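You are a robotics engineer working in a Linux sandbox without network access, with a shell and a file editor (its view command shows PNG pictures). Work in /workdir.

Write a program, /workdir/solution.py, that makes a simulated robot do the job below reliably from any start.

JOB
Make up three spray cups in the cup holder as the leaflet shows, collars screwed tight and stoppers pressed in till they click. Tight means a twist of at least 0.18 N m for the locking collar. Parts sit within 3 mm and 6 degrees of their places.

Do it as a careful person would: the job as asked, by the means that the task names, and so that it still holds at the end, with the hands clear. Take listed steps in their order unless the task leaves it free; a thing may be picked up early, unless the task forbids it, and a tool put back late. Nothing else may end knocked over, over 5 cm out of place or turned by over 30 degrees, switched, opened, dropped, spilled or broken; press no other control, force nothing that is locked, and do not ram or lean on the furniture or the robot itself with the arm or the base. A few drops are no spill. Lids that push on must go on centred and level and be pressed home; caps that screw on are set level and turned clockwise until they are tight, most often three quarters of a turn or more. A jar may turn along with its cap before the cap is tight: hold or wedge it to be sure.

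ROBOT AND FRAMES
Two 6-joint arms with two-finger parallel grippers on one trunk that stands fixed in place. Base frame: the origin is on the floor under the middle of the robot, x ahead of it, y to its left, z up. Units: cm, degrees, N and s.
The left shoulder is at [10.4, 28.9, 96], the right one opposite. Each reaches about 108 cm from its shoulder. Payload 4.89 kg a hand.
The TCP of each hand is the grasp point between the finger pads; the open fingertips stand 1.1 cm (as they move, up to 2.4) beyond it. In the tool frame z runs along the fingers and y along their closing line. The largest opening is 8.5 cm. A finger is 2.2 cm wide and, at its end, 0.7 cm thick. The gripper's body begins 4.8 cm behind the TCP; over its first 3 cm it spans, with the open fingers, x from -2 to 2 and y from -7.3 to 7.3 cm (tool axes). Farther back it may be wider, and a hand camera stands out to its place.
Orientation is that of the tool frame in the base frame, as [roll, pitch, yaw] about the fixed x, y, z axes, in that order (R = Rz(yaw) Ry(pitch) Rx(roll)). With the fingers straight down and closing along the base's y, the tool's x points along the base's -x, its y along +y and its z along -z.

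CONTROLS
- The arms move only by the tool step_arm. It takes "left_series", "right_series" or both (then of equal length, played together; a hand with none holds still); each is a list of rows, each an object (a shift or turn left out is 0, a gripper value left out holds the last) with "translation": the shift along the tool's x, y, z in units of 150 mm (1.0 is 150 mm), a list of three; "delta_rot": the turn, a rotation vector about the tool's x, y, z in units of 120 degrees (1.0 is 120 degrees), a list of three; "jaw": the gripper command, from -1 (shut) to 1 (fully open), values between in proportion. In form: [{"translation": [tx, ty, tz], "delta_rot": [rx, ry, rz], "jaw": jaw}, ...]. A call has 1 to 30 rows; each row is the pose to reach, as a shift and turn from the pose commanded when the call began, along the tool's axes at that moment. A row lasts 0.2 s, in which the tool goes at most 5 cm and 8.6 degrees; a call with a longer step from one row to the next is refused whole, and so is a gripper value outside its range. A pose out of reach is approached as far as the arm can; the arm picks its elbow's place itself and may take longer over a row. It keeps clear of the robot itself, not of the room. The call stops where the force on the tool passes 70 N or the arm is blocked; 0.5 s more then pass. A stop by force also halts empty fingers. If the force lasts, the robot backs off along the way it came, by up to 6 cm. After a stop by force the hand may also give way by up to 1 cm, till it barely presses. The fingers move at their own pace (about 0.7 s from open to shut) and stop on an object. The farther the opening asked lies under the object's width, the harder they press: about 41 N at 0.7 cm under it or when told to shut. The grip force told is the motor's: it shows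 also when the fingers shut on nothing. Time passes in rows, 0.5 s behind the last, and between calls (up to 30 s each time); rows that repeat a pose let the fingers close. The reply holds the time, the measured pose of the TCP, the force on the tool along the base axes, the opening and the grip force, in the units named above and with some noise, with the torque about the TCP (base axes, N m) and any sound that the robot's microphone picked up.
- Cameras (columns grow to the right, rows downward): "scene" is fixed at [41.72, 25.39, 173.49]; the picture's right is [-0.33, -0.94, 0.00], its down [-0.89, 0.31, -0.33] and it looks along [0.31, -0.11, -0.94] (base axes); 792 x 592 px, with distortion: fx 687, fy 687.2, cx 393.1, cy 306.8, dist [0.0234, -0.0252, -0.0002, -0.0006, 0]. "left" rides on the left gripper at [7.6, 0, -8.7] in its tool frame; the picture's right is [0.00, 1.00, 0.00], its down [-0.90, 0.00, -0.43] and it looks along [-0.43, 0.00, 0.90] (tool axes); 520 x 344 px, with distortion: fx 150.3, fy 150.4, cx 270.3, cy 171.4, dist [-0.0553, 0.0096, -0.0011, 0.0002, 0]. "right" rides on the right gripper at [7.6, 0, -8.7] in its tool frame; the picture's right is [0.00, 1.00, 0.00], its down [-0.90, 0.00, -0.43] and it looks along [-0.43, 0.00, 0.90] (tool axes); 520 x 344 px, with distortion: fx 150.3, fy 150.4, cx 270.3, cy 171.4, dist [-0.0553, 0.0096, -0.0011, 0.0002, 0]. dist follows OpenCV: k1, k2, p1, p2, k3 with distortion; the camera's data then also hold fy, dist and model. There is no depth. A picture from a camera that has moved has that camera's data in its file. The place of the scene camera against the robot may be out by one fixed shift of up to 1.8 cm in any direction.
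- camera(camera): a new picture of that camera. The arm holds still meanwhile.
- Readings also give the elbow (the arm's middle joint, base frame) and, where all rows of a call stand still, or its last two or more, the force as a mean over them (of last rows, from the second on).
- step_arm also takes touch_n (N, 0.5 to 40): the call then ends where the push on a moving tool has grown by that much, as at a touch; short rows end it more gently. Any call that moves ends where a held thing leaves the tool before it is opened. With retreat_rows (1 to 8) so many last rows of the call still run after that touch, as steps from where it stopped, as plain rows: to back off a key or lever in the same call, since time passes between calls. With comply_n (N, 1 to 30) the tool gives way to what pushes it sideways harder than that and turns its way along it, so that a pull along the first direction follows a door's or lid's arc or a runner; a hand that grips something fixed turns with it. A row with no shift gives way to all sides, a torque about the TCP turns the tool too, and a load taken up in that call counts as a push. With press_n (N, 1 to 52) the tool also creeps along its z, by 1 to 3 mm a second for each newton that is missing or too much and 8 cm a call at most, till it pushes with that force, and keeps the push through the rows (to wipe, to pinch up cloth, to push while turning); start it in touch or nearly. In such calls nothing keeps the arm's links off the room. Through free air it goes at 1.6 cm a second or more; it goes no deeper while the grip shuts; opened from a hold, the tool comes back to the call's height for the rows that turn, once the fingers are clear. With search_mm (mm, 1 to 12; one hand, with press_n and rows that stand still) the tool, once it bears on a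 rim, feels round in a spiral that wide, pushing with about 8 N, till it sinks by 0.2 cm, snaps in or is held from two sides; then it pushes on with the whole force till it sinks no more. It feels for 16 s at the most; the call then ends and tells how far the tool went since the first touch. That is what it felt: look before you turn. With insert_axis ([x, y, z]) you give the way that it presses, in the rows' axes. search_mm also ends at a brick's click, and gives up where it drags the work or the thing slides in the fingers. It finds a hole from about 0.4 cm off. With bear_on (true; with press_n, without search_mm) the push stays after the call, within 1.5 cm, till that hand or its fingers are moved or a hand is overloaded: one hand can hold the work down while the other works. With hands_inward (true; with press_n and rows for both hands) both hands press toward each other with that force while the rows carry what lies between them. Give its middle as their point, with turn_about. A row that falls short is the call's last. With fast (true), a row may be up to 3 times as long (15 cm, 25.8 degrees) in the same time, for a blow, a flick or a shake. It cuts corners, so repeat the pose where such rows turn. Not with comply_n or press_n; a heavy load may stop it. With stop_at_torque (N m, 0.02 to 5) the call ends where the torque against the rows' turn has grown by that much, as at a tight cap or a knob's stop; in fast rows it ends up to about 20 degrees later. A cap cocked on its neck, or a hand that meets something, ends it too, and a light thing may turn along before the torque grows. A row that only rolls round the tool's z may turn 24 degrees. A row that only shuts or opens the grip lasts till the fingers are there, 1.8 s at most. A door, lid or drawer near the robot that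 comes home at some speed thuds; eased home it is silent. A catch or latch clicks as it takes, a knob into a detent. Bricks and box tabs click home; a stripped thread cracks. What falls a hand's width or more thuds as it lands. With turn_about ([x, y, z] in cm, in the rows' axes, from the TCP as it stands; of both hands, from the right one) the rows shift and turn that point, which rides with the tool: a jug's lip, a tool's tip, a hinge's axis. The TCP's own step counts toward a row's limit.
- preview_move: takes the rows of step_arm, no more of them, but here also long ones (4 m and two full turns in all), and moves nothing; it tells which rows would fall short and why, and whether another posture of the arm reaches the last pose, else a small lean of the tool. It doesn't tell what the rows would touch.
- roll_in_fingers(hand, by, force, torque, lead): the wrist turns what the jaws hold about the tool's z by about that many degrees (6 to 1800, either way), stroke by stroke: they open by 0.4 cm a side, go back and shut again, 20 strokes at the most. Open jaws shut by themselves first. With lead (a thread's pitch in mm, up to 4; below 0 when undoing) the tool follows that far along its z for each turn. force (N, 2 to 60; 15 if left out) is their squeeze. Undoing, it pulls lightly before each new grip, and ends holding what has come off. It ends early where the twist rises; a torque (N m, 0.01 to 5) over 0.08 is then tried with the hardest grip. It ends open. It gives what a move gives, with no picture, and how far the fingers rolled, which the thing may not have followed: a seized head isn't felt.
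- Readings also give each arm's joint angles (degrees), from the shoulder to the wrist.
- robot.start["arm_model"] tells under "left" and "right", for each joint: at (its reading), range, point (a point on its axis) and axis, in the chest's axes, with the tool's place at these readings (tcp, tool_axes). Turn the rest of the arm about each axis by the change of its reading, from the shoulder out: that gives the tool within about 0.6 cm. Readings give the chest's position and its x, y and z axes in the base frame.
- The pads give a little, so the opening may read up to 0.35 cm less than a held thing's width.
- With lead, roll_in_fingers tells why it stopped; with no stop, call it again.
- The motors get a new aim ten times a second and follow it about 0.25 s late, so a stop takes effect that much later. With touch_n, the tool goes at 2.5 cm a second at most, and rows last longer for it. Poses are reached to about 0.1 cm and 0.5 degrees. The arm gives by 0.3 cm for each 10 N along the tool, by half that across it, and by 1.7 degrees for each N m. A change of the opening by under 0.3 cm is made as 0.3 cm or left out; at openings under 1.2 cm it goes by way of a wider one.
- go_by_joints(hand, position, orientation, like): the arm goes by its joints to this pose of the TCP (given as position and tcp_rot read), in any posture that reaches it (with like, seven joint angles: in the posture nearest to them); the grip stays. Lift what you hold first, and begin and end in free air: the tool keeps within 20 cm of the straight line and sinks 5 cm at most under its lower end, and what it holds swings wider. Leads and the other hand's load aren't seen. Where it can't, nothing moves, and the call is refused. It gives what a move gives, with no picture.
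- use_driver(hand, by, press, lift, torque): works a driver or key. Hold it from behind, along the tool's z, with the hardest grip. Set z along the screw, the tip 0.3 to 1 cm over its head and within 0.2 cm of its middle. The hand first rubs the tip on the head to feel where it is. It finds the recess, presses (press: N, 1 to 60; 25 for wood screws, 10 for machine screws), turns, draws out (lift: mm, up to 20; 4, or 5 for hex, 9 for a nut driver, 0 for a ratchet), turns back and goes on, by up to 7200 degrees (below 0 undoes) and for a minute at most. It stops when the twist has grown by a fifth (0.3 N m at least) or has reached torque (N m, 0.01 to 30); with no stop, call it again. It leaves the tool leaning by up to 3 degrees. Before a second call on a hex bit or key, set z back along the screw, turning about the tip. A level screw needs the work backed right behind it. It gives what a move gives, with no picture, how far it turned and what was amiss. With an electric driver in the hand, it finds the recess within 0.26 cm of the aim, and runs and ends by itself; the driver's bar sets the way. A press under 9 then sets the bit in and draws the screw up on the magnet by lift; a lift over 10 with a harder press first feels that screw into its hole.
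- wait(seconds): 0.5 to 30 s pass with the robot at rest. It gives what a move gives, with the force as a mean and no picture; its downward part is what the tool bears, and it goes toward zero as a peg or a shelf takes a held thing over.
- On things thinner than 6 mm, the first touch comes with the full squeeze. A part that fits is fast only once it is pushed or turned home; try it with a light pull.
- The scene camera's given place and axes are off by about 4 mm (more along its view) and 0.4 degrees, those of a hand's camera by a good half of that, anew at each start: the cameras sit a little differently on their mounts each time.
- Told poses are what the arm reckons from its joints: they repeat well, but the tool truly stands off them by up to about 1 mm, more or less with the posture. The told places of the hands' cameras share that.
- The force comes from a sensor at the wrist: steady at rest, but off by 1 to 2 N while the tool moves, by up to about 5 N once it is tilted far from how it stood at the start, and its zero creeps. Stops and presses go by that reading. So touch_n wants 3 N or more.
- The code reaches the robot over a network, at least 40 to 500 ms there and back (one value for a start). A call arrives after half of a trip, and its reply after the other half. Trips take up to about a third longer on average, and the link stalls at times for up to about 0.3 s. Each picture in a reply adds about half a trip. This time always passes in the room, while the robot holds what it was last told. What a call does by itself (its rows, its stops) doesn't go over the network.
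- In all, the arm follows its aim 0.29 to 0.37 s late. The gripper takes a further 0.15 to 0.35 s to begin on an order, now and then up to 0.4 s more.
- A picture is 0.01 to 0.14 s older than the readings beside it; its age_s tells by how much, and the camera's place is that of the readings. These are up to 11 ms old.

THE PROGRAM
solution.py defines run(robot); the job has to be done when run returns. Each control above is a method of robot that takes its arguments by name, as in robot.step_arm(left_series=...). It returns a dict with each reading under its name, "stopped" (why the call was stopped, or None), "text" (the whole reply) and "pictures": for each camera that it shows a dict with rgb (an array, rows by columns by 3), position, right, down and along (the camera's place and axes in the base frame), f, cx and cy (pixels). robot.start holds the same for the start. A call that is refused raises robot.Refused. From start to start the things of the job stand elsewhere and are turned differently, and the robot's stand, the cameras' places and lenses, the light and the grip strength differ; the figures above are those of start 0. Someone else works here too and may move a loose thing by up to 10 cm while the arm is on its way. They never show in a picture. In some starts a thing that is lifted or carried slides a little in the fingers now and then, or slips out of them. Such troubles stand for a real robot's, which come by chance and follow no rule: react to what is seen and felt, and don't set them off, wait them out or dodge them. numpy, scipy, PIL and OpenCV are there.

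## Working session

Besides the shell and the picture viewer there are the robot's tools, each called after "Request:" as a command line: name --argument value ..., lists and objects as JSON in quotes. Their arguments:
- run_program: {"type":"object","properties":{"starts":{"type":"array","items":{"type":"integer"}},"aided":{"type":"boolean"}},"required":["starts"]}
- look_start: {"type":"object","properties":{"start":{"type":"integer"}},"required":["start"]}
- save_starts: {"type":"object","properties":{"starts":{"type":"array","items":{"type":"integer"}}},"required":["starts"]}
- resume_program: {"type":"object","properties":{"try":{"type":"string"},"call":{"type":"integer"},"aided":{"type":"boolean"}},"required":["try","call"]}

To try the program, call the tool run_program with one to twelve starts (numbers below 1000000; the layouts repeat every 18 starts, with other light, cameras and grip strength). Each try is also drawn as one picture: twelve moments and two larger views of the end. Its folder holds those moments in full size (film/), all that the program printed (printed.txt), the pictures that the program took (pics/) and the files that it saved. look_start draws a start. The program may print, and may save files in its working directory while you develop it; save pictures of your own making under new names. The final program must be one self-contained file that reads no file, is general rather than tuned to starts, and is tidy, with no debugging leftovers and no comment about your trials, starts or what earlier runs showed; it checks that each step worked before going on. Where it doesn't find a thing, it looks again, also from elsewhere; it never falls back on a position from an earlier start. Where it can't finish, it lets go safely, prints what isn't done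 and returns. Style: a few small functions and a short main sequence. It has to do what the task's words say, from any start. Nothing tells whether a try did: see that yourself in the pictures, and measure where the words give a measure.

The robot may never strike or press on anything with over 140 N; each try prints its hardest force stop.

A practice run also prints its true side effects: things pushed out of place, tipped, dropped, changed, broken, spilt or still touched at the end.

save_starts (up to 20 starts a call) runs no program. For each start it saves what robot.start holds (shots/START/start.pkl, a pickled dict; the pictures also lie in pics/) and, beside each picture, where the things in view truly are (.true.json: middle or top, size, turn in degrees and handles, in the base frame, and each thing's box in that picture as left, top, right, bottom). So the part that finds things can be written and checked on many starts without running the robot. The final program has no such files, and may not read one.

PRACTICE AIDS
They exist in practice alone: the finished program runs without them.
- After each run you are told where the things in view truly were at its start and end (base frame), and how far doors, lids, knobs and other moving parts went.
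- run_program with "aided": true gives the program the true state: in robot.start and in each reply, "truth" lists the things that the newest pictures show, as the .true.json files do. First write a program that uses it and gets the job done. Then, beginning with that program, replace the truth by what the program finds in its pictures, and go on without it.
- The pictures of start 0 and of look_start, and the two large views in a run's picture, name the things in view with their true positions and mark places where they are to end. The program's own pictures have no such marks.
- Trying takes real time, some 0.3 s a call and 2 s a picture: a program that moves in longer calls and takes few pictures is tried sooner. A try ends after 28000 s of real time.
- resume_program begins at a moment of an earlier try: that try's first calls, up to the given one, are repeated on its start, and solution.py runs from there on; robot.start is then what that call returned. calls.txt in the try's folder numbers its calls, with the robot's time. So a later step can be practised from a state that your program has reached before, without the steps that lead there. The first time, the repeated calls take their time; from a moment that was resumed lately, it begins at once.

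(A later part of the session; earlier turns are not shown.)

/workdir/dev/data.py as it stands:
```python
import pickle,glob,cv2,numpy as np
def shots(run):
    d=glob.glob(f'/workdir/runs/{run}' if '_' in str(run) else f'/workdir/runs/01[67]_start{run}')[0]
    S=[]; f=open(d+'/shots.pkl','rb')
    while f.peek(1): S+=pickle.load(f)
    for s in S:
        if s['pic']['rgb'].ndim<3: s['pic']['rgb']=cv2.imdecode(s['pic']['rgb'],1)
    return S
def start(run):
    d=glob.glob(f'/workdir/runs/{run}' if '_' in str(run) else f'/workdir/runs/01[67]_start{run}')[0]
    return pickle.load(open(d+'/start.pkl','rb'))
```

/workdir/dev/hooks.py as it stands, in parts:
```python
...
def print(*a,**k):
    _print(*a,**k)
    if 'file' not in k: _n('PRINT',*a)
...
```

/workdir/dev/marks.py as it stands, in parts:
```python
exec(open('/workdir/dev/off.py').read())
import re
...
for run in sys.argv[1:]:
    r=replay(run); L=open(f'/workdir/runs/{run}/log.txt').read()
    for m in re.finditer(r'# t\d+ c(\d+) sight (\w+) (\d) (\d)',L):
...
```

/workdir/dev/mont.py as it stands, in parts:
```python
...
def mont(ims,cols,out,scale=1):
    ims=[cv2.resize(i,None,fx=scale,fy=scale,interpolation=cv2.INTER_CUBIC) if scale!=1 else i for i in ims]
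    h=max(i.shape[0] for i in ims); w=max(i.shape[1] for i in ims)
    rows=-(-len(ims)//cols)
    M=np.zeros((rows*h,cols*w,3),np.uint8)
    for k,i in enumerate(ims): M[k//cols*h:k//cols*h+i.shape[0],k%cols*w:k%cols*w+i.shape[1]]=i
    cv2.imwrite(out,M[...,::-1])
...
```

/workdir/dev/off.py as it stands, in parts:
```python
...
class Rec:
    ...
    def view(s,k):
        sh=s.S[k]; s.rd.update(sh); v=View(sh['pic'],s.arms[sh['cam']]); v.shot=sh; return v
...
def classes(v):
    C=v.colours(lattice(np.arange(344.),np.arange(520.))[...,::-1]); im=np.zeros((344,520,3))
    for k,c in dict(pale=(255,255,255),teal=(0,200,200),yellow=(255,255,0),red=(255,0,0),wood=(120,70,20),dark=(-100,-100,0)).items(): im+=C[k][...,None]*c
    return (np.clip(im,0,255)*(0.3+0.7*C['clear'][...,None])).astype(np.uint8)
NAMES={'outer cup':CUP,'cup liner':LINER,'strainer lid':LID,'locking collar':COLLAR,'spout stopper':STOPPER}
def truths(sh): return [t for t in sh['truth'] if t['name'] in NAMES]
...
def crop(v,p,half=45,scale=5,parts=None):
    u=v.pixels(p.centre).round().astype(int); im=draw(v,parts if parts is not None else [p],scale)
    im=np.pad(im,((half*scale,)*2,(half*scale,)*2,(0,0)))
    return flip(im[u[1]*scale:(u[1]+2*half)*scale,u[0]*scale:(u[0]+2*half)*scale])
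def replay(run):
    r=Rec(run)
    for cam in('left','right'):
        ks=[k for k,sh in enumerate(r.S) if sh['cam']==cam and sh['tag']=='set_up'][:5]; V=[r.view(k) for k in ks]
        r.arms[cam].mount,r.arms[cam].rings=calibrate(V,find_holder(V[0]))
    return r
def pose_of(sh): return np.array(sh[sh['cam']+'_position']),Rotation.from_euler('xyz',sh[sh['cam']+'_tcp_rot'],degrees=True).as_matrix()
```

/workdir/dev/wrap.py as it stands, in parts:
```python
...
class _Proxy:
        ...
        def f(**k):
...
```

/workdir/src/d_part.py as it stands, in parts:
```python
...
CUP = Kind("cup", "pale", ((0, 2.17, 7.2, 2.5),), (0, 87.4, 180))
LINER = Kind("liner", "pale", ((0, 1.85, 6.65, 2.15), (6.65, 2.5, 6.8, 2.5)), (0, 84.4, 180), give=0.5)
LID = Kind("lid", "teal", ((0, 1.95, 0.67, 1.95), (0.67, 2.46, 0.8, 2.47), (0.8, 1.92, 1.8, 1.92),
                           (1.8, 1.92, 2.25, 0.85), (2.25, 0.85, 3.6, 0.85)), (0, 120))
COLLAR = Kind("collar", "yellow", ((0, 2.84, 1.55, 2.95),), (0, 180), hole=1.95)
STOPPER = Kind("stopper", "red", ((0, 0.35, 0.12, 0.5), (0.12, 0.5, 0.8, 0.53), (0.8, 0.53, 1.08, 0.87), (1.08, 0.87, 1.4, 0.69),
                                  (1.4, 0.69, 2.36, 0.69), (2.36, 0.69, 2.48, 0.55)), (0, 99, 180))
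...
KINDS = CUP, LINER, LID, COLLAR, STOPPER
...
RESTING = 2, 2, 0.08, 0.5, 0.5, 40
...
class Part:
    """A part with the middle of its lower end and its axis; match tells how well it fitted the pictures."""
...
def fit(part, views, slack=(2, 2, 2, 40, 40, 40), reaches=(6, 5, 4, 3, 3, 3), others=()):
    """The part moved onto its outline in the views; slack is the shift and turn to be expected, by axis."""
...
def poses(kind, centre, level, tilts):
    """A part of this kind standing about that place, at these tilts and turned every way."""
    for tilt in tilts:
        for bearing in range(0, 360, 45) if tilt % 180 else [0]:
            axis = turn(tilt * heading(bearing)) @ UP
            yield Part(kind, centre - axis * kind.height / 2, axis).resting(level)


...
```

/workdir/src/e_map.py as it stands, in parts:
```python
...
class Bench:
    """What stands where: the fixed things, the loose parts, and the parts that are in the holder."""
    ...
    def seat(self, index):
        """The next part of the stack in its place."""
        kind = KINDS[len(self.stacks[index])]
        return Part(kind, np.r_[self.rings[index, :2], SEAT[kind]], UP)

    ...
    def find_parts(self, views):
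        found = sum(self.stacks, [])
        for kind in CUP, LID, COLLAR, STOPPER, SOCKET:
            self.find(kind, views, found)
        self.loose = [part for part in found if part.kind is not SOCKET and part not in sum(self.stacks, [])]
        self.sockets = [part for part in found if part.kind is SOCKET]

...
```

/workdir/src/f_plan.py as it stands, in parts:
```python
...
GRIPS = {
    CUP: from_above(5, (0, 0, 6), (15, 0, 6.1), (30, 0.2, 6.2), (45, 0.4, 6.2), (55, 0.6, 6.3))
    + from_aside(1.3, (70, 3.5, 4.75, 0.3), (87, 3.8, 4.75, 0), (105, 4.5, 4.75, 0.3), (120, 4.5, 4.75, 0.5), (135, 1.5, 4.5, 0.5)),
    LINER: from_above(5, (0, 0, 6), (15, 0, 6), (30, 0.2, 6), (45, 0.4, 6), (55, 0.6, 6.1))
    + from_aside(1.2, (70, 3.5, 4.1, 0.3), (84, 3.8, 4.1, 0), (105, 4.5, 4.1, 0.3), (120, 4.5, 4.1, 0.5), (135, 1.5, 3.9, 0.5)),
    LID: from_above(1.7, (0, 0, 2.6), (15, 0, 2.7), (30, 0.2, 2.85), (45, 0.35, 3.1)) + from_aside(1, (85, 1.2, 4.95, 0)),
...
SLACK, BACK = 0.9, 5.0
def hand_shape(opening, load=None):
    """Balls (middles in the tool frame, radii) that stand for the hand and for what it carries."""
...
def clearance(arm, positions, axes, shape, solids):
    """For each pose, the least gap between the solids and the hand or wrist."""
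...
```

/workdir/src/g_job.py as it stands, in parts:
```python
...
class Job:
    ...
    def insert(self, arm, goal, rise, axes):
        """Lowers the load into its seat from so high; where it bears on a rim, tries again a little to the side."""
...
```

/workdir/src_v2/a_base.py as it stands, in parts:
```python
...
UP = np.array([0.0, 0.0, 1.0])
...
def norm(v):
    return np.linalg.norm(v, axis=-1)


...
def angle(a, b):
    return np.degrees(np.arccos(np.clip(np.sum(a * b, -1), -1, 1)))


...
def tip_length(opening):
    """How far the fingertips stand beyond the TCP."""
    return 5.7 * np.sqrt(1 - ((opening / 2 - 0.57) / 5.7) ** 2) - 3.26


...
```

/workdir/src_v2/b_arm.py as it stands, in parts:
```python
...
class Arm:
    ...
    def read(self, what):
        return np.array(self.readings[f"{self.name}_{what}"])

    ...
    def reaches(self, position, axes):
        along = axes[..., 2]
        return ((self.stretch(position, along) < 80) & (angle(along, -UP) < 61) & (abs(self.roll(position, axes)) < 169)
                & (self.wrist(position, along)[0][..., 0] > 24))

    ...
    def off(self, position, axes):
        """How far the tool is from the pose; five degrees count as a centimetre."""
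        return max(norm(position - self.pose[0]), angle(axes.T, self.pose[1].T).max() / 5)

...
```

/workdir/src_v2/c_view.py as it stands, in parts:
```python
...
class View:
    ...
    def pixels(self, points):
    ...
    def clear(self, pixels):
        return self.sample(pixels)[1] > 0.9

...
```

```bash
cd /workdir && f(){ awk -v a=$2 -v b=$3 '{n=$1; if($1=="#"){n=substr($3,2)} if(n+0>=a&&n+0<=b)print}' runs/021_start$1/log.txt | cut -c1-210; }; f 110 497 512; echo; f 104 216 224; f 104 240 250; echo;  f 105 186 194; f 105 240 246; echo; f 108 170 180
```

```text
497 t843.1 r962 R 6  [57.97, -34.08, 97.91] [179.9, -0.1, 179.8] F [-0.4, -1.1, -0.4] M [0.17, -0.07, 0.01] o 8.52 0.1
# t843 c497 FOUND cup:0 liner:0 lid:1 collar:2 stopper:3 sock 1 minmatch 0.38
# t843 c497 STRAY locking collar [-0.03 -0.03 82.5 ] err [ 0.09 -0.02 -0.11] tilt 0/0 0.79
# t843 c497 GHOST lid [ 1.52 -6.09 76.66] 120 0.38
# t843 c497 PLAN collar [67.99  3.88 82.39] 0 left lean 0 h 0.4 tw 180 cost 1.0 | tilt 0 roll 2 -> [56.93  1.93 74.78] tilt 0 roll -86 STAGE
498 t854.3 r980 L 9  [67.99, 3.94, 88.96] [179.8, 0.1, 157.0] F [-0.2, 0.6, -0.6] M [-0.07, -0.04, -0.01] o 8.48 0.1
499 camera left shot 110
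# t854 c499 approach True 0.79 err [ 0.09  0.01 -0.1 ] tilt 0/0
500 t857.3 r984 L 1  [67.93, 3.86, 87.93] [179.7, 0.1, 155.3] F [-0.1, 0.5, -0.4] M [-0.06, -0.02, -0.03] o 6.68 0.2
501 t860.1 r986 L 10 {'touch_n': 6} [68.02, 3.84, 83.91] [-179.8, -0.2, 154.7] F [-0.6, -0.1, -0.2] M [0.01, -0.09, 0.02] o 6.68 0.2
502 t861.5 r989 L 1  [68.01, 3.84, 83.94] [-179.8, -0.1, 154.7] F [-0.4, -0.2, -0.1] M [0.02, -0.05, 0.02] o 5.72 21.2
503 t863.0 r992 L 3  [67.99, 3.83, 85.93] [-179.8, -0.1, 154.7] F [-0.6, 0.2, -1.2] M [-0.03, -0.09, 0.0] o 5.72 20.3
# t863 c503 picked -0.05 20.3
504 t864.0 r994 L 1  [67.98, 3.87, 88.47] [-179.8, -0.2, 154.7] F [-0.1, 0.0, -1.3] M [0.01, -0.02, -0.02] o 5.72 20.9
505 t867.5 r1002 L 13  [57.03, 1.94, 88.59] [-179.6, 0.2, -120.2] F [0.3, -0.1, -0.9] M [0.01, 0.03, -0.02] o 5.72 20.7
506 t868.9 r1005 L 3  [57.15, 1.89, 79.39] [-179.4, -0.4, -119.7] F [-0.7, 2.6, 25.5] M [0.16, 0.1, 0.0] o 5.72 18.6
# t869 c506 PRINT collar 2: the left arm fell short
507 t870.1 r1009 L 2  [56.98, 1.91, 87.33] [-179.6, -0.3, -119.7] F [-0.1, 0.1, -1.4] M [-0.02, -0.01, -0.02] o 5.68 18.6
508 t873.3 r1017 L 12  [68.1, 3.82, 88.5] [-179.8, -0.4, 157.2] F [0.0, 0.1, -1.2] M [-0.03, -0.01, -0.01] o 5.68 17.9
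509 t874.3 r1019 L 1  [67.98, 3.85, 85.95] [-179.7, 0.1, 157.3] F [-0.3, 0.0, -1.2] M [0.0, -0.06, -0.01] o 5.68 17.9
510 camera left shot 111
# t874 c510 load err [ 0.06  0.01 -3.59] tilt 0/0
511 t878.5 r1026 L 16 {'touch_n': 4} [67.99, 3.84, 83.65] [-179.7, 0.1, 157.3] F [0.0, 0.2, -0.9] M [-0.02, -0.01, 0.02] o 5.68 18.4
# t878 c511 lowered short -0.29 F [ 0.   0.2 -0.9] 
512 t880.0 r1028 L 1  [68.01, 3.84, 83.64] [-179.7, -0.3, 156.9] F [0.0, -0.1, 0.0] M [0.02, -0.03, 0.0] o 6.68 0.1

216 t381.1 r412 L 10 {'touch_n': 6} [78.02, 27.04, 83.37] [180.0, 0.0, 174.3] F [0.3, -0.6, 0.5] M [0.06, 0.04, 0.01] o 5.88 0.1
217 t383.4 r415 L 1  [78.05, 27.06, 83.45] [-179.9, 0.1, 173.8] F [0.0, -0.3, 2.8] M [0.05, 0.01, 0.01] o 4.48 9.2
218 t384.8 r417 L 3  [78.0, 27.03, 85.37] [-179.9, 0.0, 173.8] F [-0.1, 0.3, -0.2] M [-0.05, -0.02, 0.02] o 4.44 9.0
# t385 c218 picked -0.06 9.0
219 t386.0 r419 L 2  [78.01, 27.03, 91.46] [-179.9, 0.0, 173.8] F [-0.1, -0.1, -0.7] M [0.0, -0.02, 0.0] o 4.44 8.7
# t386 c219 DROP liner 1.0 row 3 of 5
220 t388.5 r422 L 5  [77.88, 7.78, 91.76] [-180.0, 0.3, 140.2] F [0.1, -0.2, -0.1] M [0.02, 0.02, 0.02] o 5.68 0.1
221 t389.9 r423 L 3  [77.88, 7.79, 91.76] [-180.0, 0.3, 140.3] F [-0.1, 0.2, -0.3] M [-0.05, -0.01, 0.02] o 5.68 0.0
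# t390 c221 PRINT liner 3: the part slipped out
222 t391.3 r424 L 1  [77.88, 7.79, 91.76] [-180.0, 0.3, 140.3] F [-0.1, 0.0, -0.4] M [-0.02, 0.0, 0.01] o 8.48 0.1
223 t393.1 r426 L 5  [71.87, 18.04, 96.01] [-179.7, 0.2, -180.0] F [0.1, 0.1, -0.3] M [-0.01, 0.01, 0.02] o 8.48 0.0
224 camera left shot 57
240 camera right shot 64
241 t415.1 r449 R 6  [68.07, -39.01, 97.97] [179.9, 0.1, -179.9] F [-0.9, -0.5, 0.4] M [0.06, -0.09, -0.01] o 8.52 0.1
# t415 c241 FOUND cup:0 liner:1 lid:3 collar:3 stopper:3 sock 2 minmatch 0.4
242 t423.6 r462 L 1  [67.78, 37.03, 97.87] [-179.6, 0.0, -179.8] F [0.0, -0.3, -0.2] M [0.04, 0.02, 0.01] o 7.0 0.0
243 t426.7 r465 L 11  [81.52, 14.38, 87.59] [180.0, 0.0, -119.7] F [-0.2, 0.2, 0.0] M [-0.05, -0.03, 0.01] o 7.0 0.0
244 camera left shot 65
# t427 c244 sight left 2 1 [ 0.06 -0.01] 0.46 err [-0.06 -0.    0.  ] tilt 0/0
# t427 c244 PLAN liner [78.32 15.54 77.26] 85 left lean 30 h 6 tw 0 cost 4.0 | tilt 55 roll -75 -> [77.84  7.8  78.9 ] tilt 30 roll 4 
245 t428.8 r467 L 5  [85.0, 19.38, 84.83] [179.9, 0.2, -150.4] F [0.2, -0.5, -0.1] M [0.06, 0.0, 0.02] o 7.0 0.0
246 camera left shot 66
# t429 c246 PRINT liner 3: no clear way for the left arm
247 t431.5 r470 L 1 {'touch_n': 15} [84.96, 19.36, 88.86] [179.9, 0.3, -150.3] F [0.6, -0.2, -0.7] M [0.03, 0.09, 0.01] o 7.0 0.1
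248 t432.9 r471 L 1  [84.97, 19.36, 88.86] [179.9, 0.3, -150.3] F [0.4, -0.3, -0.5] M [0.04, 0.08, 0.01] o 8.52 0.1
249 t434.5 r473 L 4  [71.79, 17.99, 96.01] [-179.7, -0.2, -179.9] F [0.9, -0.3, 0.5] M [0.04, 0.13, 0.02] o 8.48 0.1
250 camera left shot 67

186 t311.9 r373 L 5  [77.74, 4.8, 87.66] [-179.8, 0.2, -130.0] F [-0.1, 0.0, 0.0] M [-0.01, -0.01, 0.0] o 7.05 0.0
187 camera left shot 52
# t312 c187 sight left 1 1 [ 0.   -0.02] 0.32 err [-0.04  0.1   0.  ] tilt 0/0
# t312 c187 PLAN liner [73.97 26.07 78.64] 0 left lean 0 h 6 tw 180 cost 0.3 | tilt 0 roll -36 -> [72.86 -1.   78.9 ] tilt 0 roll 17 
188 t313.2 r374 L 1  [77.85, 4.77, 87.64] [-179.9, 0.2, -129.9] F [0.1, 0.2, 0.2] M [-0.01, 0.01, 0.01] o 7.55 0.1
189 t315.0 r375 L 5  [73.96, 26.15, 88.31] [-179.9, -0.1, -145.7] F [0.6, 0.1, 0.2] M [-0.01, 0.08, 0.0] o 7.55 0.0
190 camera left shot 53
# t315 c190 approach True 0.83 err [-0.02  0.06  0.03] tilt 0/0
191 t316.9 r378 L 1  [73.94, 26.02, 87.41] [-180.0, -0.1, -142.3] F [0.3, 0.7, 0.4] M [-0.1, 0.05, 0.0] o 5.95 0.1
192 t319.8 r381 L 11 {'touch_n': 6} [73.99, 26.11, 83.3] [-179.7, 0.2, -142.3] F [0.5, 0.2, 0.2] M [-0.03, 0.04, 0.01] o 5.95 0.1
193 t321.3 r383 L 1  [74.0, 26.09, 83.44] [-179.9, 0.6, -142.3] F [-0.5, 0.3, 3.8] M [-0.02, 0.02, 0.0] o 4.15 34.1
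# t321 c193 PRINT liner 2: the liner is not in the fingers as it should be
194 t322.2 r385 L 1  [74.0, 26.09, 83.29] [-179.9, 0.6, -142.3] F [0.5, 0.3, 0.1] M [-0.03, 0.05, 0.0] o 5.35 0.0
240 camera left shot 66
# t397 c240 sight left 2 1 [0.   0.05] 0.3 err [-0.06  0.07  0.  ] tilt 0/0
# t397 c240 PLAN liner [73.92 26.1  78.68] 0 left lean 0 h 6 tw 180 cost 0.1 | tilt 0 roll -0 -> [72.84  7.87 78.9 ] tilt 0 roll 23 
241 t398.4 r471 L 1  [80.26, 9.06, 87.59] [-179.9, -0.2, -170.1] F [-0.2, 0.3, 0.4] M [-0.03, -0.03, 0.0] o 7.55 0.2
242 t399.9 r472 L 4  [73.87, 26.17, 88.41] [-179.8, 0.4, 178.3] F [0.6, 0.2, -0.1] M [0.04, 0.07, 0.02] o 7.55 0.0
243 camera left shot 67
# t400 c243 approach True 0.83 err [-0.08 -0.01  0.07] tilt 0/0
244 t401.8 r474 L 1  [73.97, 26.1, 87.41] [179.6, -0.4, 179.8] F [0.1, 0.7, 0.0] M [-0.08, 0.0, 0.01] o 5.95 0.1
245 t404.7 r476 L 11 {'touch_n': 6} [73.95, 26.0, 83.4] [179.8, 0.0, 179.8] F [0.4, 0.3, -0.2] M [-0.03, 0.05, 0.02] o 5.95 0.0
246 t406.0 r477 L 1  [73.95, 26.0, 83.4] [179.8, 0.0, -179.7] F [0.0, 0.2, -0.1] M [-0.02, -0.02, 0.0] o 4.25 0.0
# t406 c246 PRINT liner 3: the liner is not in the fingers as it should be

170 camera left shot 57
# t245 c170 approach True 0.61 err [ 0.01 -0.02  0.07] tilt 0/0
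171 t246.4 r282 L 1  [71.09, 37.49, 87.41] [179.9, -0.2, -169.0] F [-0.8, 0.5, 0.2] M [-0.07, -0.09, 0.02] o 5.91 0.0
172 t249.2 r284 L 11 {'touch_n': 6} [71.16, 37.51, 83.39] [179.9, -0.3, -169.0] F [-0.7, 0.3, 0.3] M [-0.04, -0.09, 0.02] o 5.91 0.0
173 t251.0 r285 L 1  [71.17, 37.51, 83.41] [179.9, -0.3, -169.0] F [-0.3, 0.4, 0.2] M [-0.07, -0.04, 0.02] o 4.91 32.1
174 t252.3 r286 L 3  [71.18, 37.49, 85.39] [179.9, -0.2, -169.0] F [0.1, 0.1, -0.7] M [-0.02, 0.01, 0.0] o 4.91 32.0
# t252 c174 picked -0.06 32.0
175 t253.3 r287 L 2  [71.14, 37.49, 91.44] [179.9, -0.3, -169.0] F [-0.4, 0.7, -1.1] M [-0.08, -0.06, 0.0] o 4.91 32.2
176 t255.8 r290 L 5  [75.47, 22.52, 91.53] [179.8, 0.2, 152.8] F [-0.8, 0.8, -0.8] M [-0.11, -0.1, 0.03] o 4.91 32.4
177 t257.1 r292 L 3  [75.42, 13.0, 91.44] [-179.9, -0.3, 128.4] F [-0.6, 0.4, -0.6] M [-0.07, -0.09, 0.03] o 4.91 31.4
178 t258.1 r294 L 2  [82.98, 8.89, 91.55] [180.0, -0.1, 120.0] F [-1.1, 0.8, -1.0] M [-0.13, -0.16, 0.01] o 4.91 31.8
179 t259.2 r295 L 2  [83.09, 9.11, 88.0] [179.5, -0.5, 120.1] F [-3.1, 5.6, 20.7] M [0.07, -0.22, 0.06] o 4.83 30.3
# t259 c179 PRINT cup 2: the left arm fell short
180 t260.9 r297 L 1  [83.05, 8.82, 90.31] [-179.9, -0.5, 120.0] F [-1.0, 0.5, -0.5] M [-0.07, -0.16, 0.02] o 4.83 29.6
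```

```bash
cd /workdir && f(){ awk -v a=$2 -v b=$3 '{n=$1; if($1=="#"){n=substr($3,2)} if(n+0>=a&&n+0<=b)print}' runs/021_start$1/log.txt | cut -c1-210; }; f 105 170 178;  f 105 195 196; f 105 218 228; f 105 270 279; for r in runs/02[01]*; do echo -n "$r "; awk '/PLAN/{k=$5;l=$0} /picked/{if(k=="liner")printf "%s/%s ",$5,$6; if(k=="cup")c=$6} END{print "cup",c}' $r/log.txt; done
```

```text
170 t280.9 r338 L 11 {'touch_n': 6} [74.3, 37.64, 83.35] [-180.0, 0.2, -172.9] F [-0.1, 0.4, 0.4] M [-0.05, -0.03, 0.02] o 5.92 0.1
171 t283.0 r341 L 1  [74.32, 37.67, 83.43] [-179.6, 0.0, -172.9] F [-0.3, 0.0, -0.2] M [0.02, -0.05, 0.0] o 4.4 10.0
172 t284.3 r343 L 3  [74.3, 37.67, 85.39] [-179.6, 0.0, -172.9] F [0.0, 0.2, -0.7] M [0.0, -0.01, 0.01] o 4.4 9.5
# t284 c172 picked -0.1 9.5
173 t285.5 r344 L 2  [74.28, 37.65, 91.53] [-179.6, 0.0, -172.9] F [0.8, 0.2, 0.0] M [-0.03, 0.1, -0.01] o 4.4 10.2
174 t287.4 r347 L 6  [65.32, 12.47, 91.39] [-179.8, 0.1, 158.8] F [0.5, 1.1, -0.1] M [-0.14, 0.08, 0.0] o 4.4 9.8
175 t288.9 r349 L 4  [65.49, -5.4, 91.5] [-179.5, -0.3, 141.3] F [0.0, 0.5, -0.3] M [-0.06, 0.01, -0.03] o 4.4 10.1
176 t289.9 r351 L 2  [72.85, -9.72, 91.68] [-179.6, 0.0, 140.2] F [-0.1, 0.5, -0.2] M [-0.07, -0.03, 0.0] o 4.4 9.7
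177 t290.8 r352 L 1  [73.0, -9.88, 91.61] [-179.8, 0.5, 139.7] F [-0.1, 0.0, -0.2] M [0.0, -0.01, -0.01] o 4.4 10.1
178 camera left shot 50
# t291 c178 load err [-0.09  0.04  0.07] tilt 1/0
195 t324.4 r386 L 1 {'touch_n': 15} [73.99, 26.06, 87.29] [-179.9, 0.6, -142.3] F [0.3, 0.6, -0.1] M [-0.07, 0.04, 0.0] o 5.35 0.0
196 t325.9 r388 L 1  [73.98, 26.06, 87.29] [-179.9, 0.6, -142.3] F [-0.2, 0.4, 0.0] M [-0.05, -0.04, 0.0] o 8.53 0.1
218 camera left shot 62
# t357 c218 sight left 1 1 [-0.01 -0.04] 0.33 err [-0.05  0.08  0.  ] tilt 0/0
# t357 c218 PLAN liner [72.18 17.84 78.63] 0 left lean 0 h 6 tw 0 cost 0.3 | tilt 0 roll 61 -> [72.85 -1.02 78.9 ] tilt 0 roll 17 
219 t358.6 r428 L 1  [77.71, 4.85, 87.55] [180.0, 0.1, -130.1] F [0.0, 0.8, -0.1] M [-0.09, -0.03, -0.01] o 7.53 0.0
220 t362.9 r431 L 18  [72.18, 17.92, 88.45] [-179.8, 0.6, 110.0] F [0.5, -0.1, -0.2] M [0.03, 0.05, 0.01] o 7.53 0.1
221 camera left shot 63
# t363 c221 approach True 0.66 err [-0.02  0.04  0.04] tilt 0/0
222 t364.8 r434 L 1  [72.16, 17.9, 87.25] [179.9, 0.1, 107.6] F [0.2, 0.2, 0.1] M [-0.02, 0.01, 0.02] o 5.92 0.1
223 t367.5 r436 L 10 {'touch_n': 6} [72.19, 17.84, 83.39] [180.0, 0.1, 107.1] F [-0.3, 0.5, -0.1] M [-0.07, -0.06, -0.01] o 5.92 0.0
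224 t369.9 r438 L 1  [72.19, 17.86, 83.42] [-179.9, 0.5, 107.2] F [-0.5, 0.7, 4.0] M [-0.06, -0.03, 0.01] o 4.45 12.7
225 t371.1 r440 L 3  [72.12, 17.88, 85.37] [-179.9, 0.5, 107.2] F [0.5, -0.1, -0.5] M [0.01, 0.06, 0.0] o 4.4 10.8
# t371 c225 picked -0.1 10.8
226 t372.2 r441 L 2  [72.15, 17.86, 91.41] [-179.8, 0.5, 107.2] F [0.6, 0.3, -0.6] M [-0.01, 0.05, 0.02] o 4.4 10.9
227 t373.3 r442 L 2  [65.33, 12.47, 91.49] [179.9, 0.5, 114.7] F [-0.3, 0.4, -0.4] M [-0.03, -0.04, 0.02] o 4.4 10.8
228 t374.8 r444 L 4  [65.44, 3.03, 91.51] [179.7, 0.1, 130.8] F [0.6, 1.1, -0.1] M [-0.15, 0.08, 0.01] o 4.4 11.8
270 t443.3 r531 L 1  [80.36, 9.12, 87.59] [-179.9, 0.2, -170.1] F [0.0, 0.6, 0.5] M [-0.09, -0.01, 0.01] o 7.53 0.1
271 t444.9 r533 L 4  [69.75, 23.23, 88.4] [-180.0, 0.3, 173.6] F [0.7, 0.8, -0.2] M [-0.1, 0.08, 0.0] o 7.53 0.0
272 camera left shot 77
# t445 c272 approach True 0.81 err [ 0.03 -0.03  0.  ] tilt 0/0
273 t446.9 r535 L 1  [69.81, 23.17, 87.31] [179.9, 0.2, 172.6] F [0.4, 0.7, 0.1] M [-0.11, 0.04, 0.02] o 5.92 0.0
274 t449.9 r537 L 11 {'touch_n': 6} [69.84, 23.17, 83.31] [-179.6, 0.1, 172.1] F [0.5, 0.2, 0.4] M [-0.02, 0.04, 0.02] o 5.92 0.0
275 t452.1 r540 L 1  [69.85, 23.17, 83.37] [-179.5, 0.2, 172.1] F [-0.3, 0.6, 2.3] M [-0.07, -0.06, 0.02] o 4.45 11.1
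276 t453.4 r542 L 3  [69.81, 23.17, 85.29] [-179.6, 0.1, 172.1] F [0.1, 0.8, -0.2] M [-0.1, 0.0, 0.01] o 4.45 10.2
# t453 c276 picked -0.05 10.2
277 t454.5 r543 L 2  [69.81, 23.17, 91.56] [-179.6, 0.1, 172.1] F [0.4, 0.9, -0.6] M [-0.13, 0.04, 0.0] o 4.45 10.4
278 t456.4 r545 L 5  [72.82, 7.76, 91.62] [-179.6, 0.0, 139.9] F [0.5, 1.2, -0.2] M [-0.18, 0.04, 0.0] o 4.45 9.8
279 t457.3 r546 L 1  [72.88, 7.88, 91.65] [-179.7, 0.1, 140.0] F [0.3, 0.8, 0.1] M [-0.11, 0.04, 0.0] o 4.45 9.8
runs/020_start51 -0.03/7.7 -0.06/6.7 -0.03/8.6 cup 26.2
runs/020_start52 -0.07/9.1 -0.07/7.9 -0.02/8.9 cup 26.6
runs/020_start53 -0.1/8.8 -0.07/9.2 0.0/9.2 cup 27.8
runs/020_start56 -0.06/8.5 -0.06/10.9 -0.06/10.4 cup 42.9
runs/020_start58 -0.06/11.1 -0.06/10.6 0.04/15.2 -0.06/7.8 cup 32.2
runs/020_start59 -0.06/8.0 -0.03/8.6 -0.03/8.2 cup 27.1
runs/020_start60 cup 17.1
runs/020_start61 -0.01/7.1 -0.06/8.1 0.12/13.9 -0.06/7.8 cup 25.5
runs/020_start62 -0.09/11.1 0.07/14.8 -0.09/8.6 0.03/16.1 -0.09/9.3 cup 35.6
runs/020_start65 -0.07/6.5 -0.02/8.8 0.13/12.7 -0.1/7.9 cup 16.2
runs/020_start66 -0.07/8.9 -0.07/8.7 0.05/15.9 -0.1/8.8 cup 34.3
runs/020_start67 -0.03/8.7 0.02/7.0 -0.03/8.4 cup 21.9
runs/021_start100 cup 33.9
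runs/021_start101 -0.03/8.4 -0.03/8.5 0.08/15.0 -0.06/8.2 -0.06/7.9 cup 29.0
runs/021_start102 -0.02/8.5 -0.06/7.2 0.08/12.2 -0.02/6.9 cup 26.1
runs/021_start103 -0.06/8.6 -0.06/10.8 -0.01/9.5 -0.11/9.3 -0.11/10.0 -0.06/8.8 cup 32.7
runs/021_start104 -0.06/10.0 -0.06/8.4 -0.06/9.0 -0.02/9.1 cup 27.0
runs/021_start105 -0.1/9.5 -0.1/10.8 -0.05/10.2 cup 41.3
runs/021_start106 -0.02/8.0 -0.05/7.3 -0.05/7.7 -0.05/7.0 -0.02/6.6 -0.02/8.6 cup 27.0
runs/021_start107 -0.03/9.1 -0.07/7.1 -0.03/8.6 cup 28.7
runs/021_start108 cup 32.6
runs/021_start109 -0.02/8.7 -0.05/8.3 -0.05/7.3 cup 27.9
runs/021_start110 -0.01/6.8 0.02/7.0 -0.01/7.0 cup 17.5
runs/021_start111 -0.04/10.0 -0.01/8.6 -0.04/7.7 cup 27.9
```

```bash
cd /workdir && cat >> dev/off.py <<'E'
def state(run,call):
    """the bench as the last survey before that call saw it"""
    r=replay(run); A=[r.view(k) for k in range(18) if k not in (1,2,3,4,10,11,12,13)]
    b=Bench(np.mean([a.rings for a in r.arms.values()],0),A)
    ks=[k for k,sh in enumerate(r.S) if sh['n']<=call and sh['tag']=='survey']; last=[ks[-1]]
    for k in ks[-2::-1]:
        if len(last)<8 or (len(last)<18 and r.S[last[0]]['n']-r.S[k]['n']<5 and abs(abs(r.S[last[0]][r.S[last[0]]['cam']+'_position'][1]-b.middle[1])-19)>1): last.insert(0,k)
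    V=[r.view(k) for k in last]; T=list({(t['name'],*np.round(t['centre'])):t for v in V for t in truths(v.shot)}.values())
    done=open(f'/workdir/runs/{run}/log.txt').read().split(f'\n{r.S[last[0]]["n"]} camera')[0]
    for i,ring in enumerate(b.rings):
        for kind in KINDS:
            z={CUP:78.6,LINER:78.9,LID:83.4,COLLAR:82.2,STOPPER:85.6}[kind]
            t=[t for t in T if NAMES[t['name']] is kind and norm(np.subtract(t['centre'],[*ring[:2],z])*[1,1,4])<.35]
            if t or any(NAMES[t['name']] in KINDS[KINDS.index(kind)+1:] and norm(np.subtract(t['centre'],ring)[:2])<.3 and t['tilt']<3 and kind.colour=='pale' for t in T): b.stacks[i].append(b.seat(i))
            else: break
    return r,b,V,T
def report(b,T):
    for p in b.loose:
        t=min(T,key=lambda t:norm(p.centre-t['centre'])); e=norm(p.centre-t['centre'])
        bad=e>.35 or NAMES[t["name"]] is not p.kind or abs(p.tilt-t['tilt'])>8
        if bad or p.match<.45: print('   ','FALSE' if e>2 else 'BAD' if bad else 'low',p.kind.name,(p.centre-b.middle*[1,1,0]).round(1),round(p.tilt),round(p.match,2),*(['|',t['name'],(p.centre-t['centre']).round(1),t['tilt']] if e<2 else []))
    for t in T:
        if not any(norm(p.centre-t['centre'])<1.5 and p.kind is NAMES[t['name']] for p in b.parts): print('    MISSED',t['name'],(t['centre']-b.middle*[1,1,0]).round(1),t['tilt'])
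E
cat > dev/cases.py <<'E'
exec(open('/workdir/dev/off.py').read())
import pickle
CASES=[(100,169),(101,269),(102,421),(102,575),(102,626),(102,684),(102,813),(103,400),(103,440),(103,645),(104,241),(104,673),(105,368),(105,601),(106,390),(107,501),(108,164),(108,270),(109,338),(110,380),(111,407),(111,479)]
out={}
for s,c in CASES:
    r,b,V,T=state(f'021_start{s}',c); t0=time.time(); b.find_parts(V)
    print(s,c,len(V),[len(x) for x in b.stacks],b.middle[:2],round(time.time()-t0)); report(b,T)
E
python dev/cases.py
```

```text
100 169 10 [1, 1, 0] [77.95 -0.99] 9
    MISSED outer cup [ 8.8 11.7 76.3] 87
101 269 8 [2, 2, 1] [72.93 -1.07] 14
    low liner [-7.  10.  76.8] 94 0.45 | cup liner [-0.  -0.1  0.1] 94
102 421 8 [2, 3, 3] [82.95  4.01] 7
    BAD stopper [  5.4 -28.6  76.5] 180 0.51 | spout stopper [ 0.1 -0.1  0.1] 0
102 575 11 [3, 3, 3] [82.95  4.01] 8
    low collar [-8.7  4.1 74.9] 180 0.4 | locking collar [0.1 0.  0.1] 180
    MISSED locking collar [-7.3  2.6 76. ] 26
102 626 11 [3, 3, 3] [82.95  4.01] 8
    low collar [-8.1  4.9 74.9] 180 0.39 | locking collar [0.  0.  0.1] 180
    MISSED locking collar [-7.7  3.3 76.1] 28
102 684 11 [3, 3, 3] [82.95  4.01] 8
    MISSED locking collar [-8.1  4.9 74.8] 180
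102 813 11 [3, 3, 3] [82.95  4.01] 8
    MISSED locking collar [-8.1  4.9 74.8] 180
103 400 8 [2, 2, 3] [67.9  -1.03] 6
103 440 8 [2, 3, 3] [67.9  -1.03] 6
103 645 8 [3, 3, 4] [67.9  -1.03] 6
    FALSE lid [ 2.  -5.5 76.8] 0 0.37
104 241 8 [2, 2, 1] [77.92 -0.98] 7
    low liner [ 0.4 16.5 77.3] 85 0.4 | cup liner [-0.1 -0.2  0.1] 83
104 673 8 [4, 4, 5] [77.92 -0.98] 9
    BAD stopper [-0.  -0.1 86.1] 180 0.42 | spout stopper [0.1 0.1 0.4] 0
105 368 8 [2, 3, 3] [72.86 -1.01] 6
    FALSE lid [ 0.7  5.4 76.2] 146 0.43
105 601 8 [3, 3, 4] [72.86 -1.01] 9
106 390 10 [2, 2, 1] [77.91  3.89] 5
    MISSED cup liner [ 1.1  8.8 83.9] 35
107 501 8 [3, 4, 4] [82.95  3.96] 9
    FALSE lid [ 1.1 -6.  76.6] 137 0.45
    BAD collar [ 0.1 -8.7 82.6] 180 0.61 | locking collar [0.2 0.  0.1] 0
    FALSE collar [ 1.9 -5.8 75.8] 180 0.39
    low stopper [  5.  -28.8  76.5] 0 0.4 | spout stopper [-0.1 -0.1  0.1] 0
108 164 10 [1, 0, 0] [82.88  9.01] 10
    MISSED outer cup [-2.3  1.2 81. ] 0
108 270 8 [1, 0, 0] [82.88  9.01] 9
    BAD stopper [  5.4 -28.5  76.5] 180 0.58 | spout stopper [0.  0.  0.1] 0
109 338 8 [2, 2, 1] [72.9  9. ] 7
110 380 8 [3, 3, 3] [67.93  3.93] 6
    FALSE lid [ 1.7 -5.3 77.2] 8 0.44
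111 407 8 [3, 3, 3] [67.86  3.96] 9
    FALSE lid [ 0.1 -5.3 76.1] 143 0.39
    BAD stopper [  5.4 -28.5  76.6] 180 0.56 | spout stopper [-0.1 -0.1  0.2] 0
    BAD stopper [  5.4 -19.7  76.7] 180 0.61 | spout stopper [-0.1 -0.   0.3] 0
111 479 8 [3, 3, 3] [67.86  3.96] 8
    FALSE lid [ 1.7 -6.4 76.6] 120 0.36
    BAD stopper [  5.4 -19.7  76.7] 180 0.61 | spout stopper [-0.1 -0.   0.3] 0
    BAD stopper [  5.4 -28.5  76.6] 180 0.59 | spout stopper [-0.1 -0.   0.2] 0
```

```bash
cd /workdir && cat > /tmp/v.py <<'E'
exec(open('/workdir/dev/off.py').read())
ims=[]
for s,c,kind,at,ax in (102,626,COLLAR,[-8.1,4.9,74.8],-UP),(100,169,CUP,[8.8,11.7,76.3],UP),(106,390,LINER,[1.1,8.8,83.9],UP):
    r,b,V,T=state(f'021_start{s}',c)
    p=Part(kind,b.middle*[1,1,0]+at-ax*kind.height/2,ax)
    V=sorted(V,key=lambda v:norm(v.position-p.centre)+50*~v.clear(v.pixels(p.centre)))[:5]
    ims+=[crop(v,p,half=36,scale=4,parts=[p] if kind is COLLAR else []) for v in V]
    if kind is COLLAR: print([round(fit(p,[v],RESTING).match,2) for v in V])
mont(ims,5,'pics/a.png')
E
python /tmp/v.py
```

```text
[np.float64(0.35), np.float64(0.42), np.float64(0.38), np.float64(0.44), np.float64(0.42)]
```

View /workdir/pics/a.png

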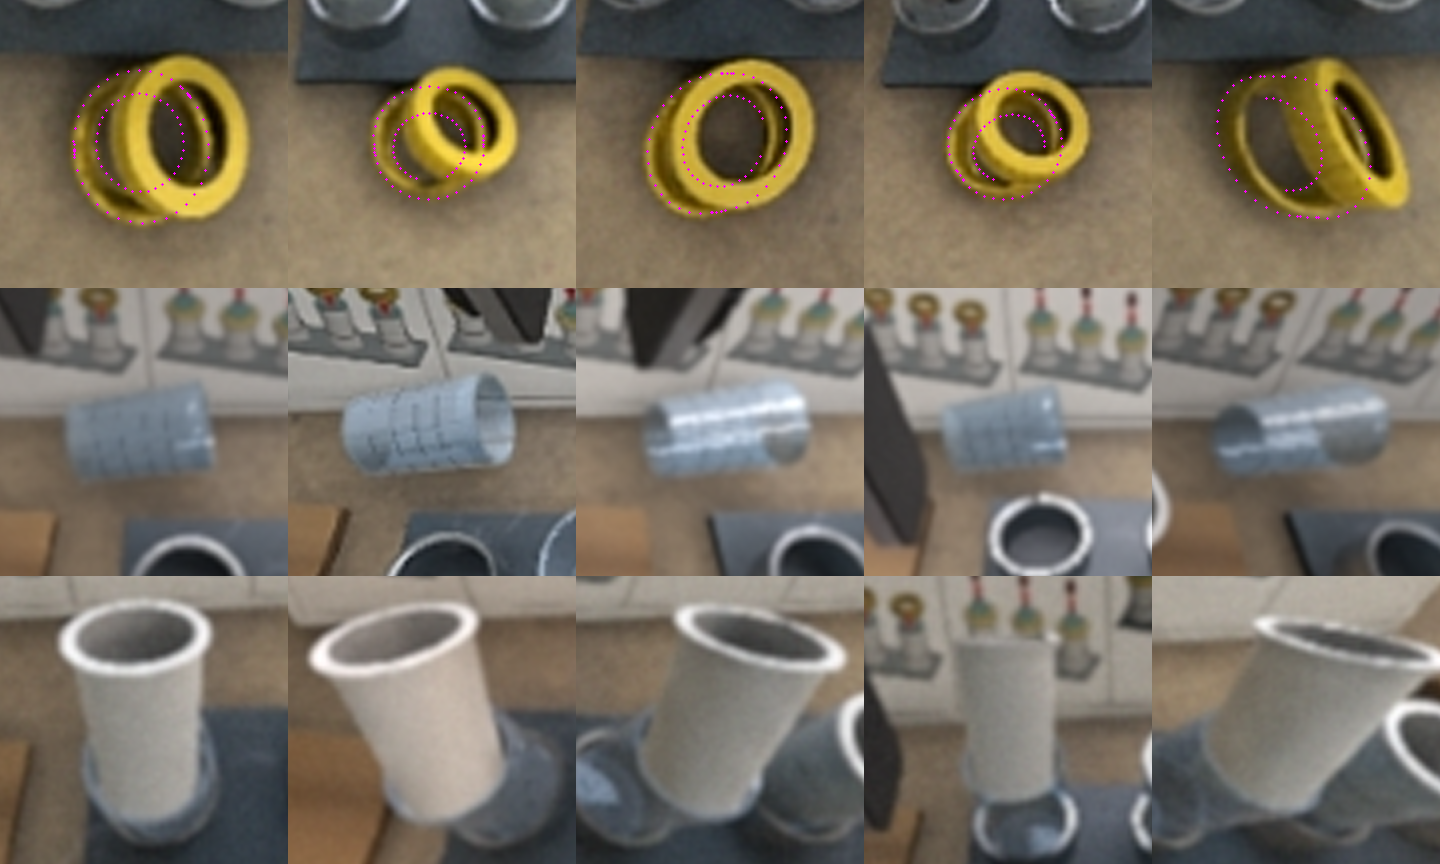

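```bash
cd /workdir && cat > /tmp/v.py <<'E'
exec(open('/workdir/dev/off.py').read())
def why(b,arms,part,grips):
    solids=b.solids([part])
    for arm in arms:
        for grip in grips:
            P,A=grip.poses(part); ok=angle(A[...,2],-UP)<61
            if not ok.any(): continue
            r1=arm.reaches(P,A); r2=r1&arm.reaches(P+8*UP,A)&arm.reaches(P-BACK*A[...,2],A); r3=r2&(abs(A[:,2,1])<.5)
            shape = hand_shape(grip.width + SLACK) + [0, 0, tip_length(grip.width) - tip_length(grip.width + SLACK), 0]
            g=clearance(arm,P,A,shape,solids); f=clearance(arm,P,A,shape,b.floors)
            print('  ',arm.name,grip.lean,grip.height,grip.twist,'tilt ok',ok.sum(),'reach',r1.sum(),r2.sum(),r3.sum(),'best gap',g[r3].max(initial=-9).round(2),'floor',f[r3].max(initial=-9).round(2),'both',(r3&(g>.05)&(f>.08)).sum())
for s,c,kind in (103,645,COLLAR),(105,601,COLLAR),(109,338,LINER),(102,421,LID):
    r,b,V,T=state(f'021_start{s}',c); b.find_parts(V)
    for p in b.loose:
        if p.kind is kind:
            print(s,(p.centre-b.middle*[1,1,0]).round(1),round(p.tilt),p.axis,p.match); why(b,r.arms.values(),p,GRIPS[kind])
r,b,V,T=state('021_start102',813); p=Part(COLLAR,b.middle*[1,1,0]+[-8.1,4.9,75.55],-UP)
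V=sorted(V,key=lambda v:norm(v.position-p.centre)+50*~v.clear(v.pixels(p.centre)))[:5]
print([round(fit(p,[v],RESTING).match,2) for v in V])
ims=[crop(v,p,half=36,scale=4) for v in V]
for v in V: v.lens=dict(v.lens,rgb=classes(v)); ims.append(crop(v,p,half=36,scale=4))
mont(ims,5,'pics/a.png')
E
python /tmp/v.py
```

```text
103 [ -0.4 -18.5  75.9] 0 [-0.  0.  1.] 0.793378959489685
   left 0 0.4 0 tilt ok 36 reach 33 33 33 best gap 1.83 floor 0.36 both 18
   left 0 0.4 180 tilt ok 36 reach 33 33 33 best gap 1.83 floor 0.36 both 18
   left 15 0.55 0 tilt ok 36 reach 24 22 22 best gap 2.08 floor 0.23 both 11
   left 15 0.55 180 tilt ok 36 reach 21 19 19 best gap 2.08 floor 0.23 both 9
   left 30 0.8 0 tilt ok 36 reach 21 19 19 best gap 2.03 floor 0.22 both 5
   left 30 0.8 180 tilt ok 36 reach 18 16 16 best gap 2.03 floor 0.22 both 5
   left 45 1.05 0 tilt ok 36 reach 19 19 19 best gap 2.51 floor 0.23 both 5
   left 45 1.05 180 tilt ok 36 reach 16 16 16 best gap 2.51 floor 0.23 both 5
   right 0 0.4 0 tilt ok 36 reach 34 34 34 best gap 1.83 floor 0.36 both 20
   right 0 0.4 180 tilt ok 36 reach 34 34 34 best gap 1.83 floor 0.36 both 20
   right 15 0.55 0 tilt ok 36 reach 34 34 34 best gap 2.08 floor 0.23 both 20
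   right 15 0.55 180 tilt ok 36 reach 34 34 34 best gap 2.08 floor 0.23 both 18
   right 30 0.8 0 tilt ok 36 reach 33 32 32 best gap 2.03 floor 0.22 both 17
   right 30 0.8 180 tilt ok 36 reach 34 34 34 best gap 2.03 floor 0.22 both 15
   right 45 1.05 0 tilt ok 36 reach 32 32 32 best gap 2.51 floor 0.24 both 14
   right 45 1.05 180 tilt ok 36 reach 34 34 34 best gap 2.51 floor 0.24 both 13
103 [-9.7 -5.5 75. ] 180 [ 0. -0. -1.] 0.7264993795805206
   left 122 0.5 0 tilt ok 36 reach 23 21 21 best gap 5.76 floor 0.3 both 11
   left 122 0.5 180 tilt ok 36 reach 26 24 24 best gap 5.76 floor -0.9 both 0
   right 122 0.5 0 tilt ok 36 reach 34 28 28 best gap 5.76 floor 0.31 both 12
   right 122 0.5 180 tilt ok 36 reach 30 29 29 best gap 5.76 floor -0.9 both 0
105 [ -1.6 -28.5  75.9] 0 [0. 0. 1.] 0.8309365377513516
   left 0 0.4 0 tilt ok 36 reach 0 0 0 best gap -9.0 floor -9.0 both 0
   left 0 0.4 180 tilt ok 36 reach 0 0 0 best gap -9.0 floor -9.0 both 0
   left 15 0.55 0 tilt ok 36 reach 4 0 0 best gap -9.0 floor -9.0 both 0
   left 15 0.55 180 tilt ok 36 reach 2 0 0 best gap -9.0 floor -9.0 both 0
   left 30 0.8 0 tilt ok 36 reach 12 11 11 best gap 5.36 floor 0.18 both 11
   left 30 0.8 180 tilt ok 36 reach 10 9 9 best gap 5.36 floor 0.18 both 9
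   left 45 1.05 0 tilt ok 36 reach 12 12 12 best gap 5.52 floor 0.2 both 9
   left 45 1.05 180 tilt ok 36 reach 10 10 10 best gap 5.52 floor 0.2 both 7
   right 0 0.4 0 tilt ok 36 reach 34 34 34 best gap 3.82 floor 0.33 both 34
   right 0 0.4 180 tilt ok 36 reach 34 34 34 best gap 3.82 floor 0.33 both 34
   right 15 0.55 0 tilt ok 36 reach 34 34 34 best gap 4.76 floor 0.21 both 34
   right 15 0.55 180 tilt ok 36 reach 34 34 34 best gap 4.1 floor 0.21 both 34
   right 30 0.8 0 tilt ok 36 reach 33 33 33 best gap 5.54 floor 0.19 both 33
   right 30 0.8 180 tilt ok 36 reach 34 34 34 best gap 4.84 floor 0.19 both 34
   right 45 1.05 0 tilt ok 36 reach 32 32 32 best gap 5.52 floor 0.21 both 24
   right 45 1.05 180 tilt ok 36 reach 34 32 32 best gap 4.89 floor 0.21 both 26
105 [-6.7 -4.5 75.4] 167 [ 0.22  0.   -0.97] 0.7535324373615107
   left 122 0.5 0 tilt ok 19 reach 8 7 7 best gap -2.32 floor 0.28 both 0
   left 122 0.5 180 tilt ok 19 reach 8 7 7 best gap -2.32 floor -0.53 both 0
   right 122 0.5 0 tilt ok 19 reach 15 11 11 best gap -2.04 floor 0.58 both 0
   right 122 0.5 180 tilt ok 19 reach 14 11 11 best gap -2.04 floor 0.58 both 0
109 [17.1 22.4 76.2] 84 [-0.99 -0.12  0.1 ] 0.5052037472405343
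   left 30 6 0 tilt ok 7 reach 4 4 4 best gap -0.89 floor 0.73 both 0
   left 30 6 180 tilt ok 7 reach 7 7 7 best gap -0.89 floor -1.22 both 0
   left 45 6 0 tilt ok 11 reach 6 6 2 best gap -0.83 floor 0.17 both 0
   left 45 6 180 tilt ok 11 reach 11 11 7 best gap -0.83 floor 1.35 both 0
   left 55 6.1 0 tilt ok 11 reach 5 3 1 best gap -0.74 floor -0.35 both 0
   left 55 6.1 180 tilt ok 11 reach 11 11 7 best gap -0.74 floor 1.32 both 0
   left 70 3.5 0 tilt ok 13 reach 1 0 0 best gap -9.0 floor -9.0 both 0
   left 70 3.5 180 tilt ok 13 reach 13 13 7 best gap -0.89 floor 1.11 both 0
   left 84 3.8 0 tilt ok 13 reach 3 2 1 best gap -5.42 floor -0.33 both 0
   left 84 3.8 180 tilt ok 13 reach 12 11 7 best gap -0.76 floor 1.14 both 0
   left 105 4.5 0 tilt ok 11 reach 0 0 0 best gap -9.0 floor -9.0 both 0
   left 105 4.5 180 tilt ok 11 reach 0 0 0 best gap -9.0 floor -9.0 both 0
   left 120 4.5 0 tilt ok 11 reach 0 0 0 best gap -9.0 floor -9.0 both 0
   left 120 4.5 180 tilt ok 11 reach 0 0 0 best gap -9.0 floor -9.0 both 0
   left 135 1.5 0 tilt ok 7 reach 0 0 0 best gap -9.0 floor -9.0 both 0
   left 135 1.5 180 tilt ok 7 reach 0 0 0 best gap -9.0 floor -9.0 both 0
   right 30 6 0 tilt ok 7 reach 0 0 0 best gap -9.0 floor -9.0 both 0
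   right 30 6 180 tilt ok 7 reach 0 0 0 best gap -9.0 floor -9.0 both 0
   right 45 6 0 tilt ok 11 reach 0 0 0 best gap -9.0 floor -9.0 both 0
   right 45 6 180 tilt ok 11 reach 0 0 0 best gap -9.0 floor -9.0 both 0
   right 55 6.1 0 tilt ok 11 reach 0 0 0 best gap -9.0 floor -9.0 both 0
   right 55 6.1 180 tilt ok 11 reach 0 0 0 best gap -9.0 floor -9.0 both 0
   right 70 3.5 0 tilt ok 13 reach 0 0 0 best gap -9.0 floor -9.0 both 0
   right 70 3.5 180 tilt ok 13 reach 0 0 0 best gap -9.0 floor -9.0 both 0
   right 84 3.8 0 tilt ok 13 reach 0 0 0 best gap -9.0 floor -9.0 both 0
   right 84 3.8 180 tilt ok 13 reach 0 0 0 best gap -9.0 floor -9.0 both 0
   right 105 4.5 0 tilt ok 11 reach 0 0 0 best gap -9.0 floor -9.0 both 0
   right 105 4.5 180 tilt ok 11 reach 0 0 0 best gap -9.0 floor -9.0 both 0
   right 120 4.5 0 tilt ok 11 reach 0 0 0 best gap -9.0 floor -9.0 both 0
   right 120 4.5 180 tilt ok 11 reach 0 0 0 best gap -9.0 floor -9.0 both 0
   right 135 1.5 0 tilt ok 7 reach 0 0 0 best gap -9.0 floor -9.0 both 0
   right 135 1.5 180 tilt ok 7 reach 0 0 0 best gap -9.0 floor -9.0 both 0
102 [ -2.3 -14.2  76.7] 15 [0.03 0.26 0.96] 0.7383649019904407
   left 0 2.6 0 tilt ok 36 reach 34 34 34 best gap -0.22 floor 2.15 both 0
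   left 0 2.6 180 tilt ok 36 reach 34 34 34 best gap -0.22 floor 2.15 both 0
   left 15 2.7 0 tilt ok 36 reach 22 20 20 best gap 0.8 floor 2.14 both 4
   left 15 2.7 180 tilt ok 36 reach 20 17 17 best gap 0.8 floor 2.14 both 4
   left 30 2.85 0 tilt ok 36 reach 20 18 18 best gap 1.14 floor 2.05 both 5
   left 30 2.85 180 tilt ok 36 reach 18 16 16 best gap 1.14 floor 2.05 both 5
   left 45 3.1 0 tilt ok 36 reach 18 18 18 best gap 1.38 floor 2.0 both 6
   left 45 3.1 180 tilt ok 36 reach 15 15 15 best gap 1.38 floor 2.06 both 6
   right 0 2.6 0 tilt ok 36 reach 34 34 34 best gap -0.22 floor 2.15 both 0
   right 0 2.6 180 tilt ok 36 reach 34 34 34 best gap -0.22 floor 2.15 both 0
   right 15 2.7 0 tilt ok 36 reach 27 23 23 best gap 0.8 floor 2.34 both 7
   right 15 2.7 180 tilt ok 36 reach 25 21 21 best gap 0.8 floor 2.34 both 7
   right 30 2.85 0 tilt ok 36 reach 23 21 21 best gap 1.48 floor 2.15 both 10
   right 30 2.85 180 tilt ok 36 reach 21 19 19 best gap 1.48 floor 2.15 both 9
   right 45 3.1 0 tilt ok 36 reach 21 19 19 best gap 1.47 floor 2.1 both 12
   right 45 3.1 180 tilt ok 36 reach 19 17 17 best gap 1.47 floor 2.1 both 10
[np.float64(0.42), np.float64(0.39), np.float64(0.37), np.float64(0.44), np.float64(0.35)]
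```

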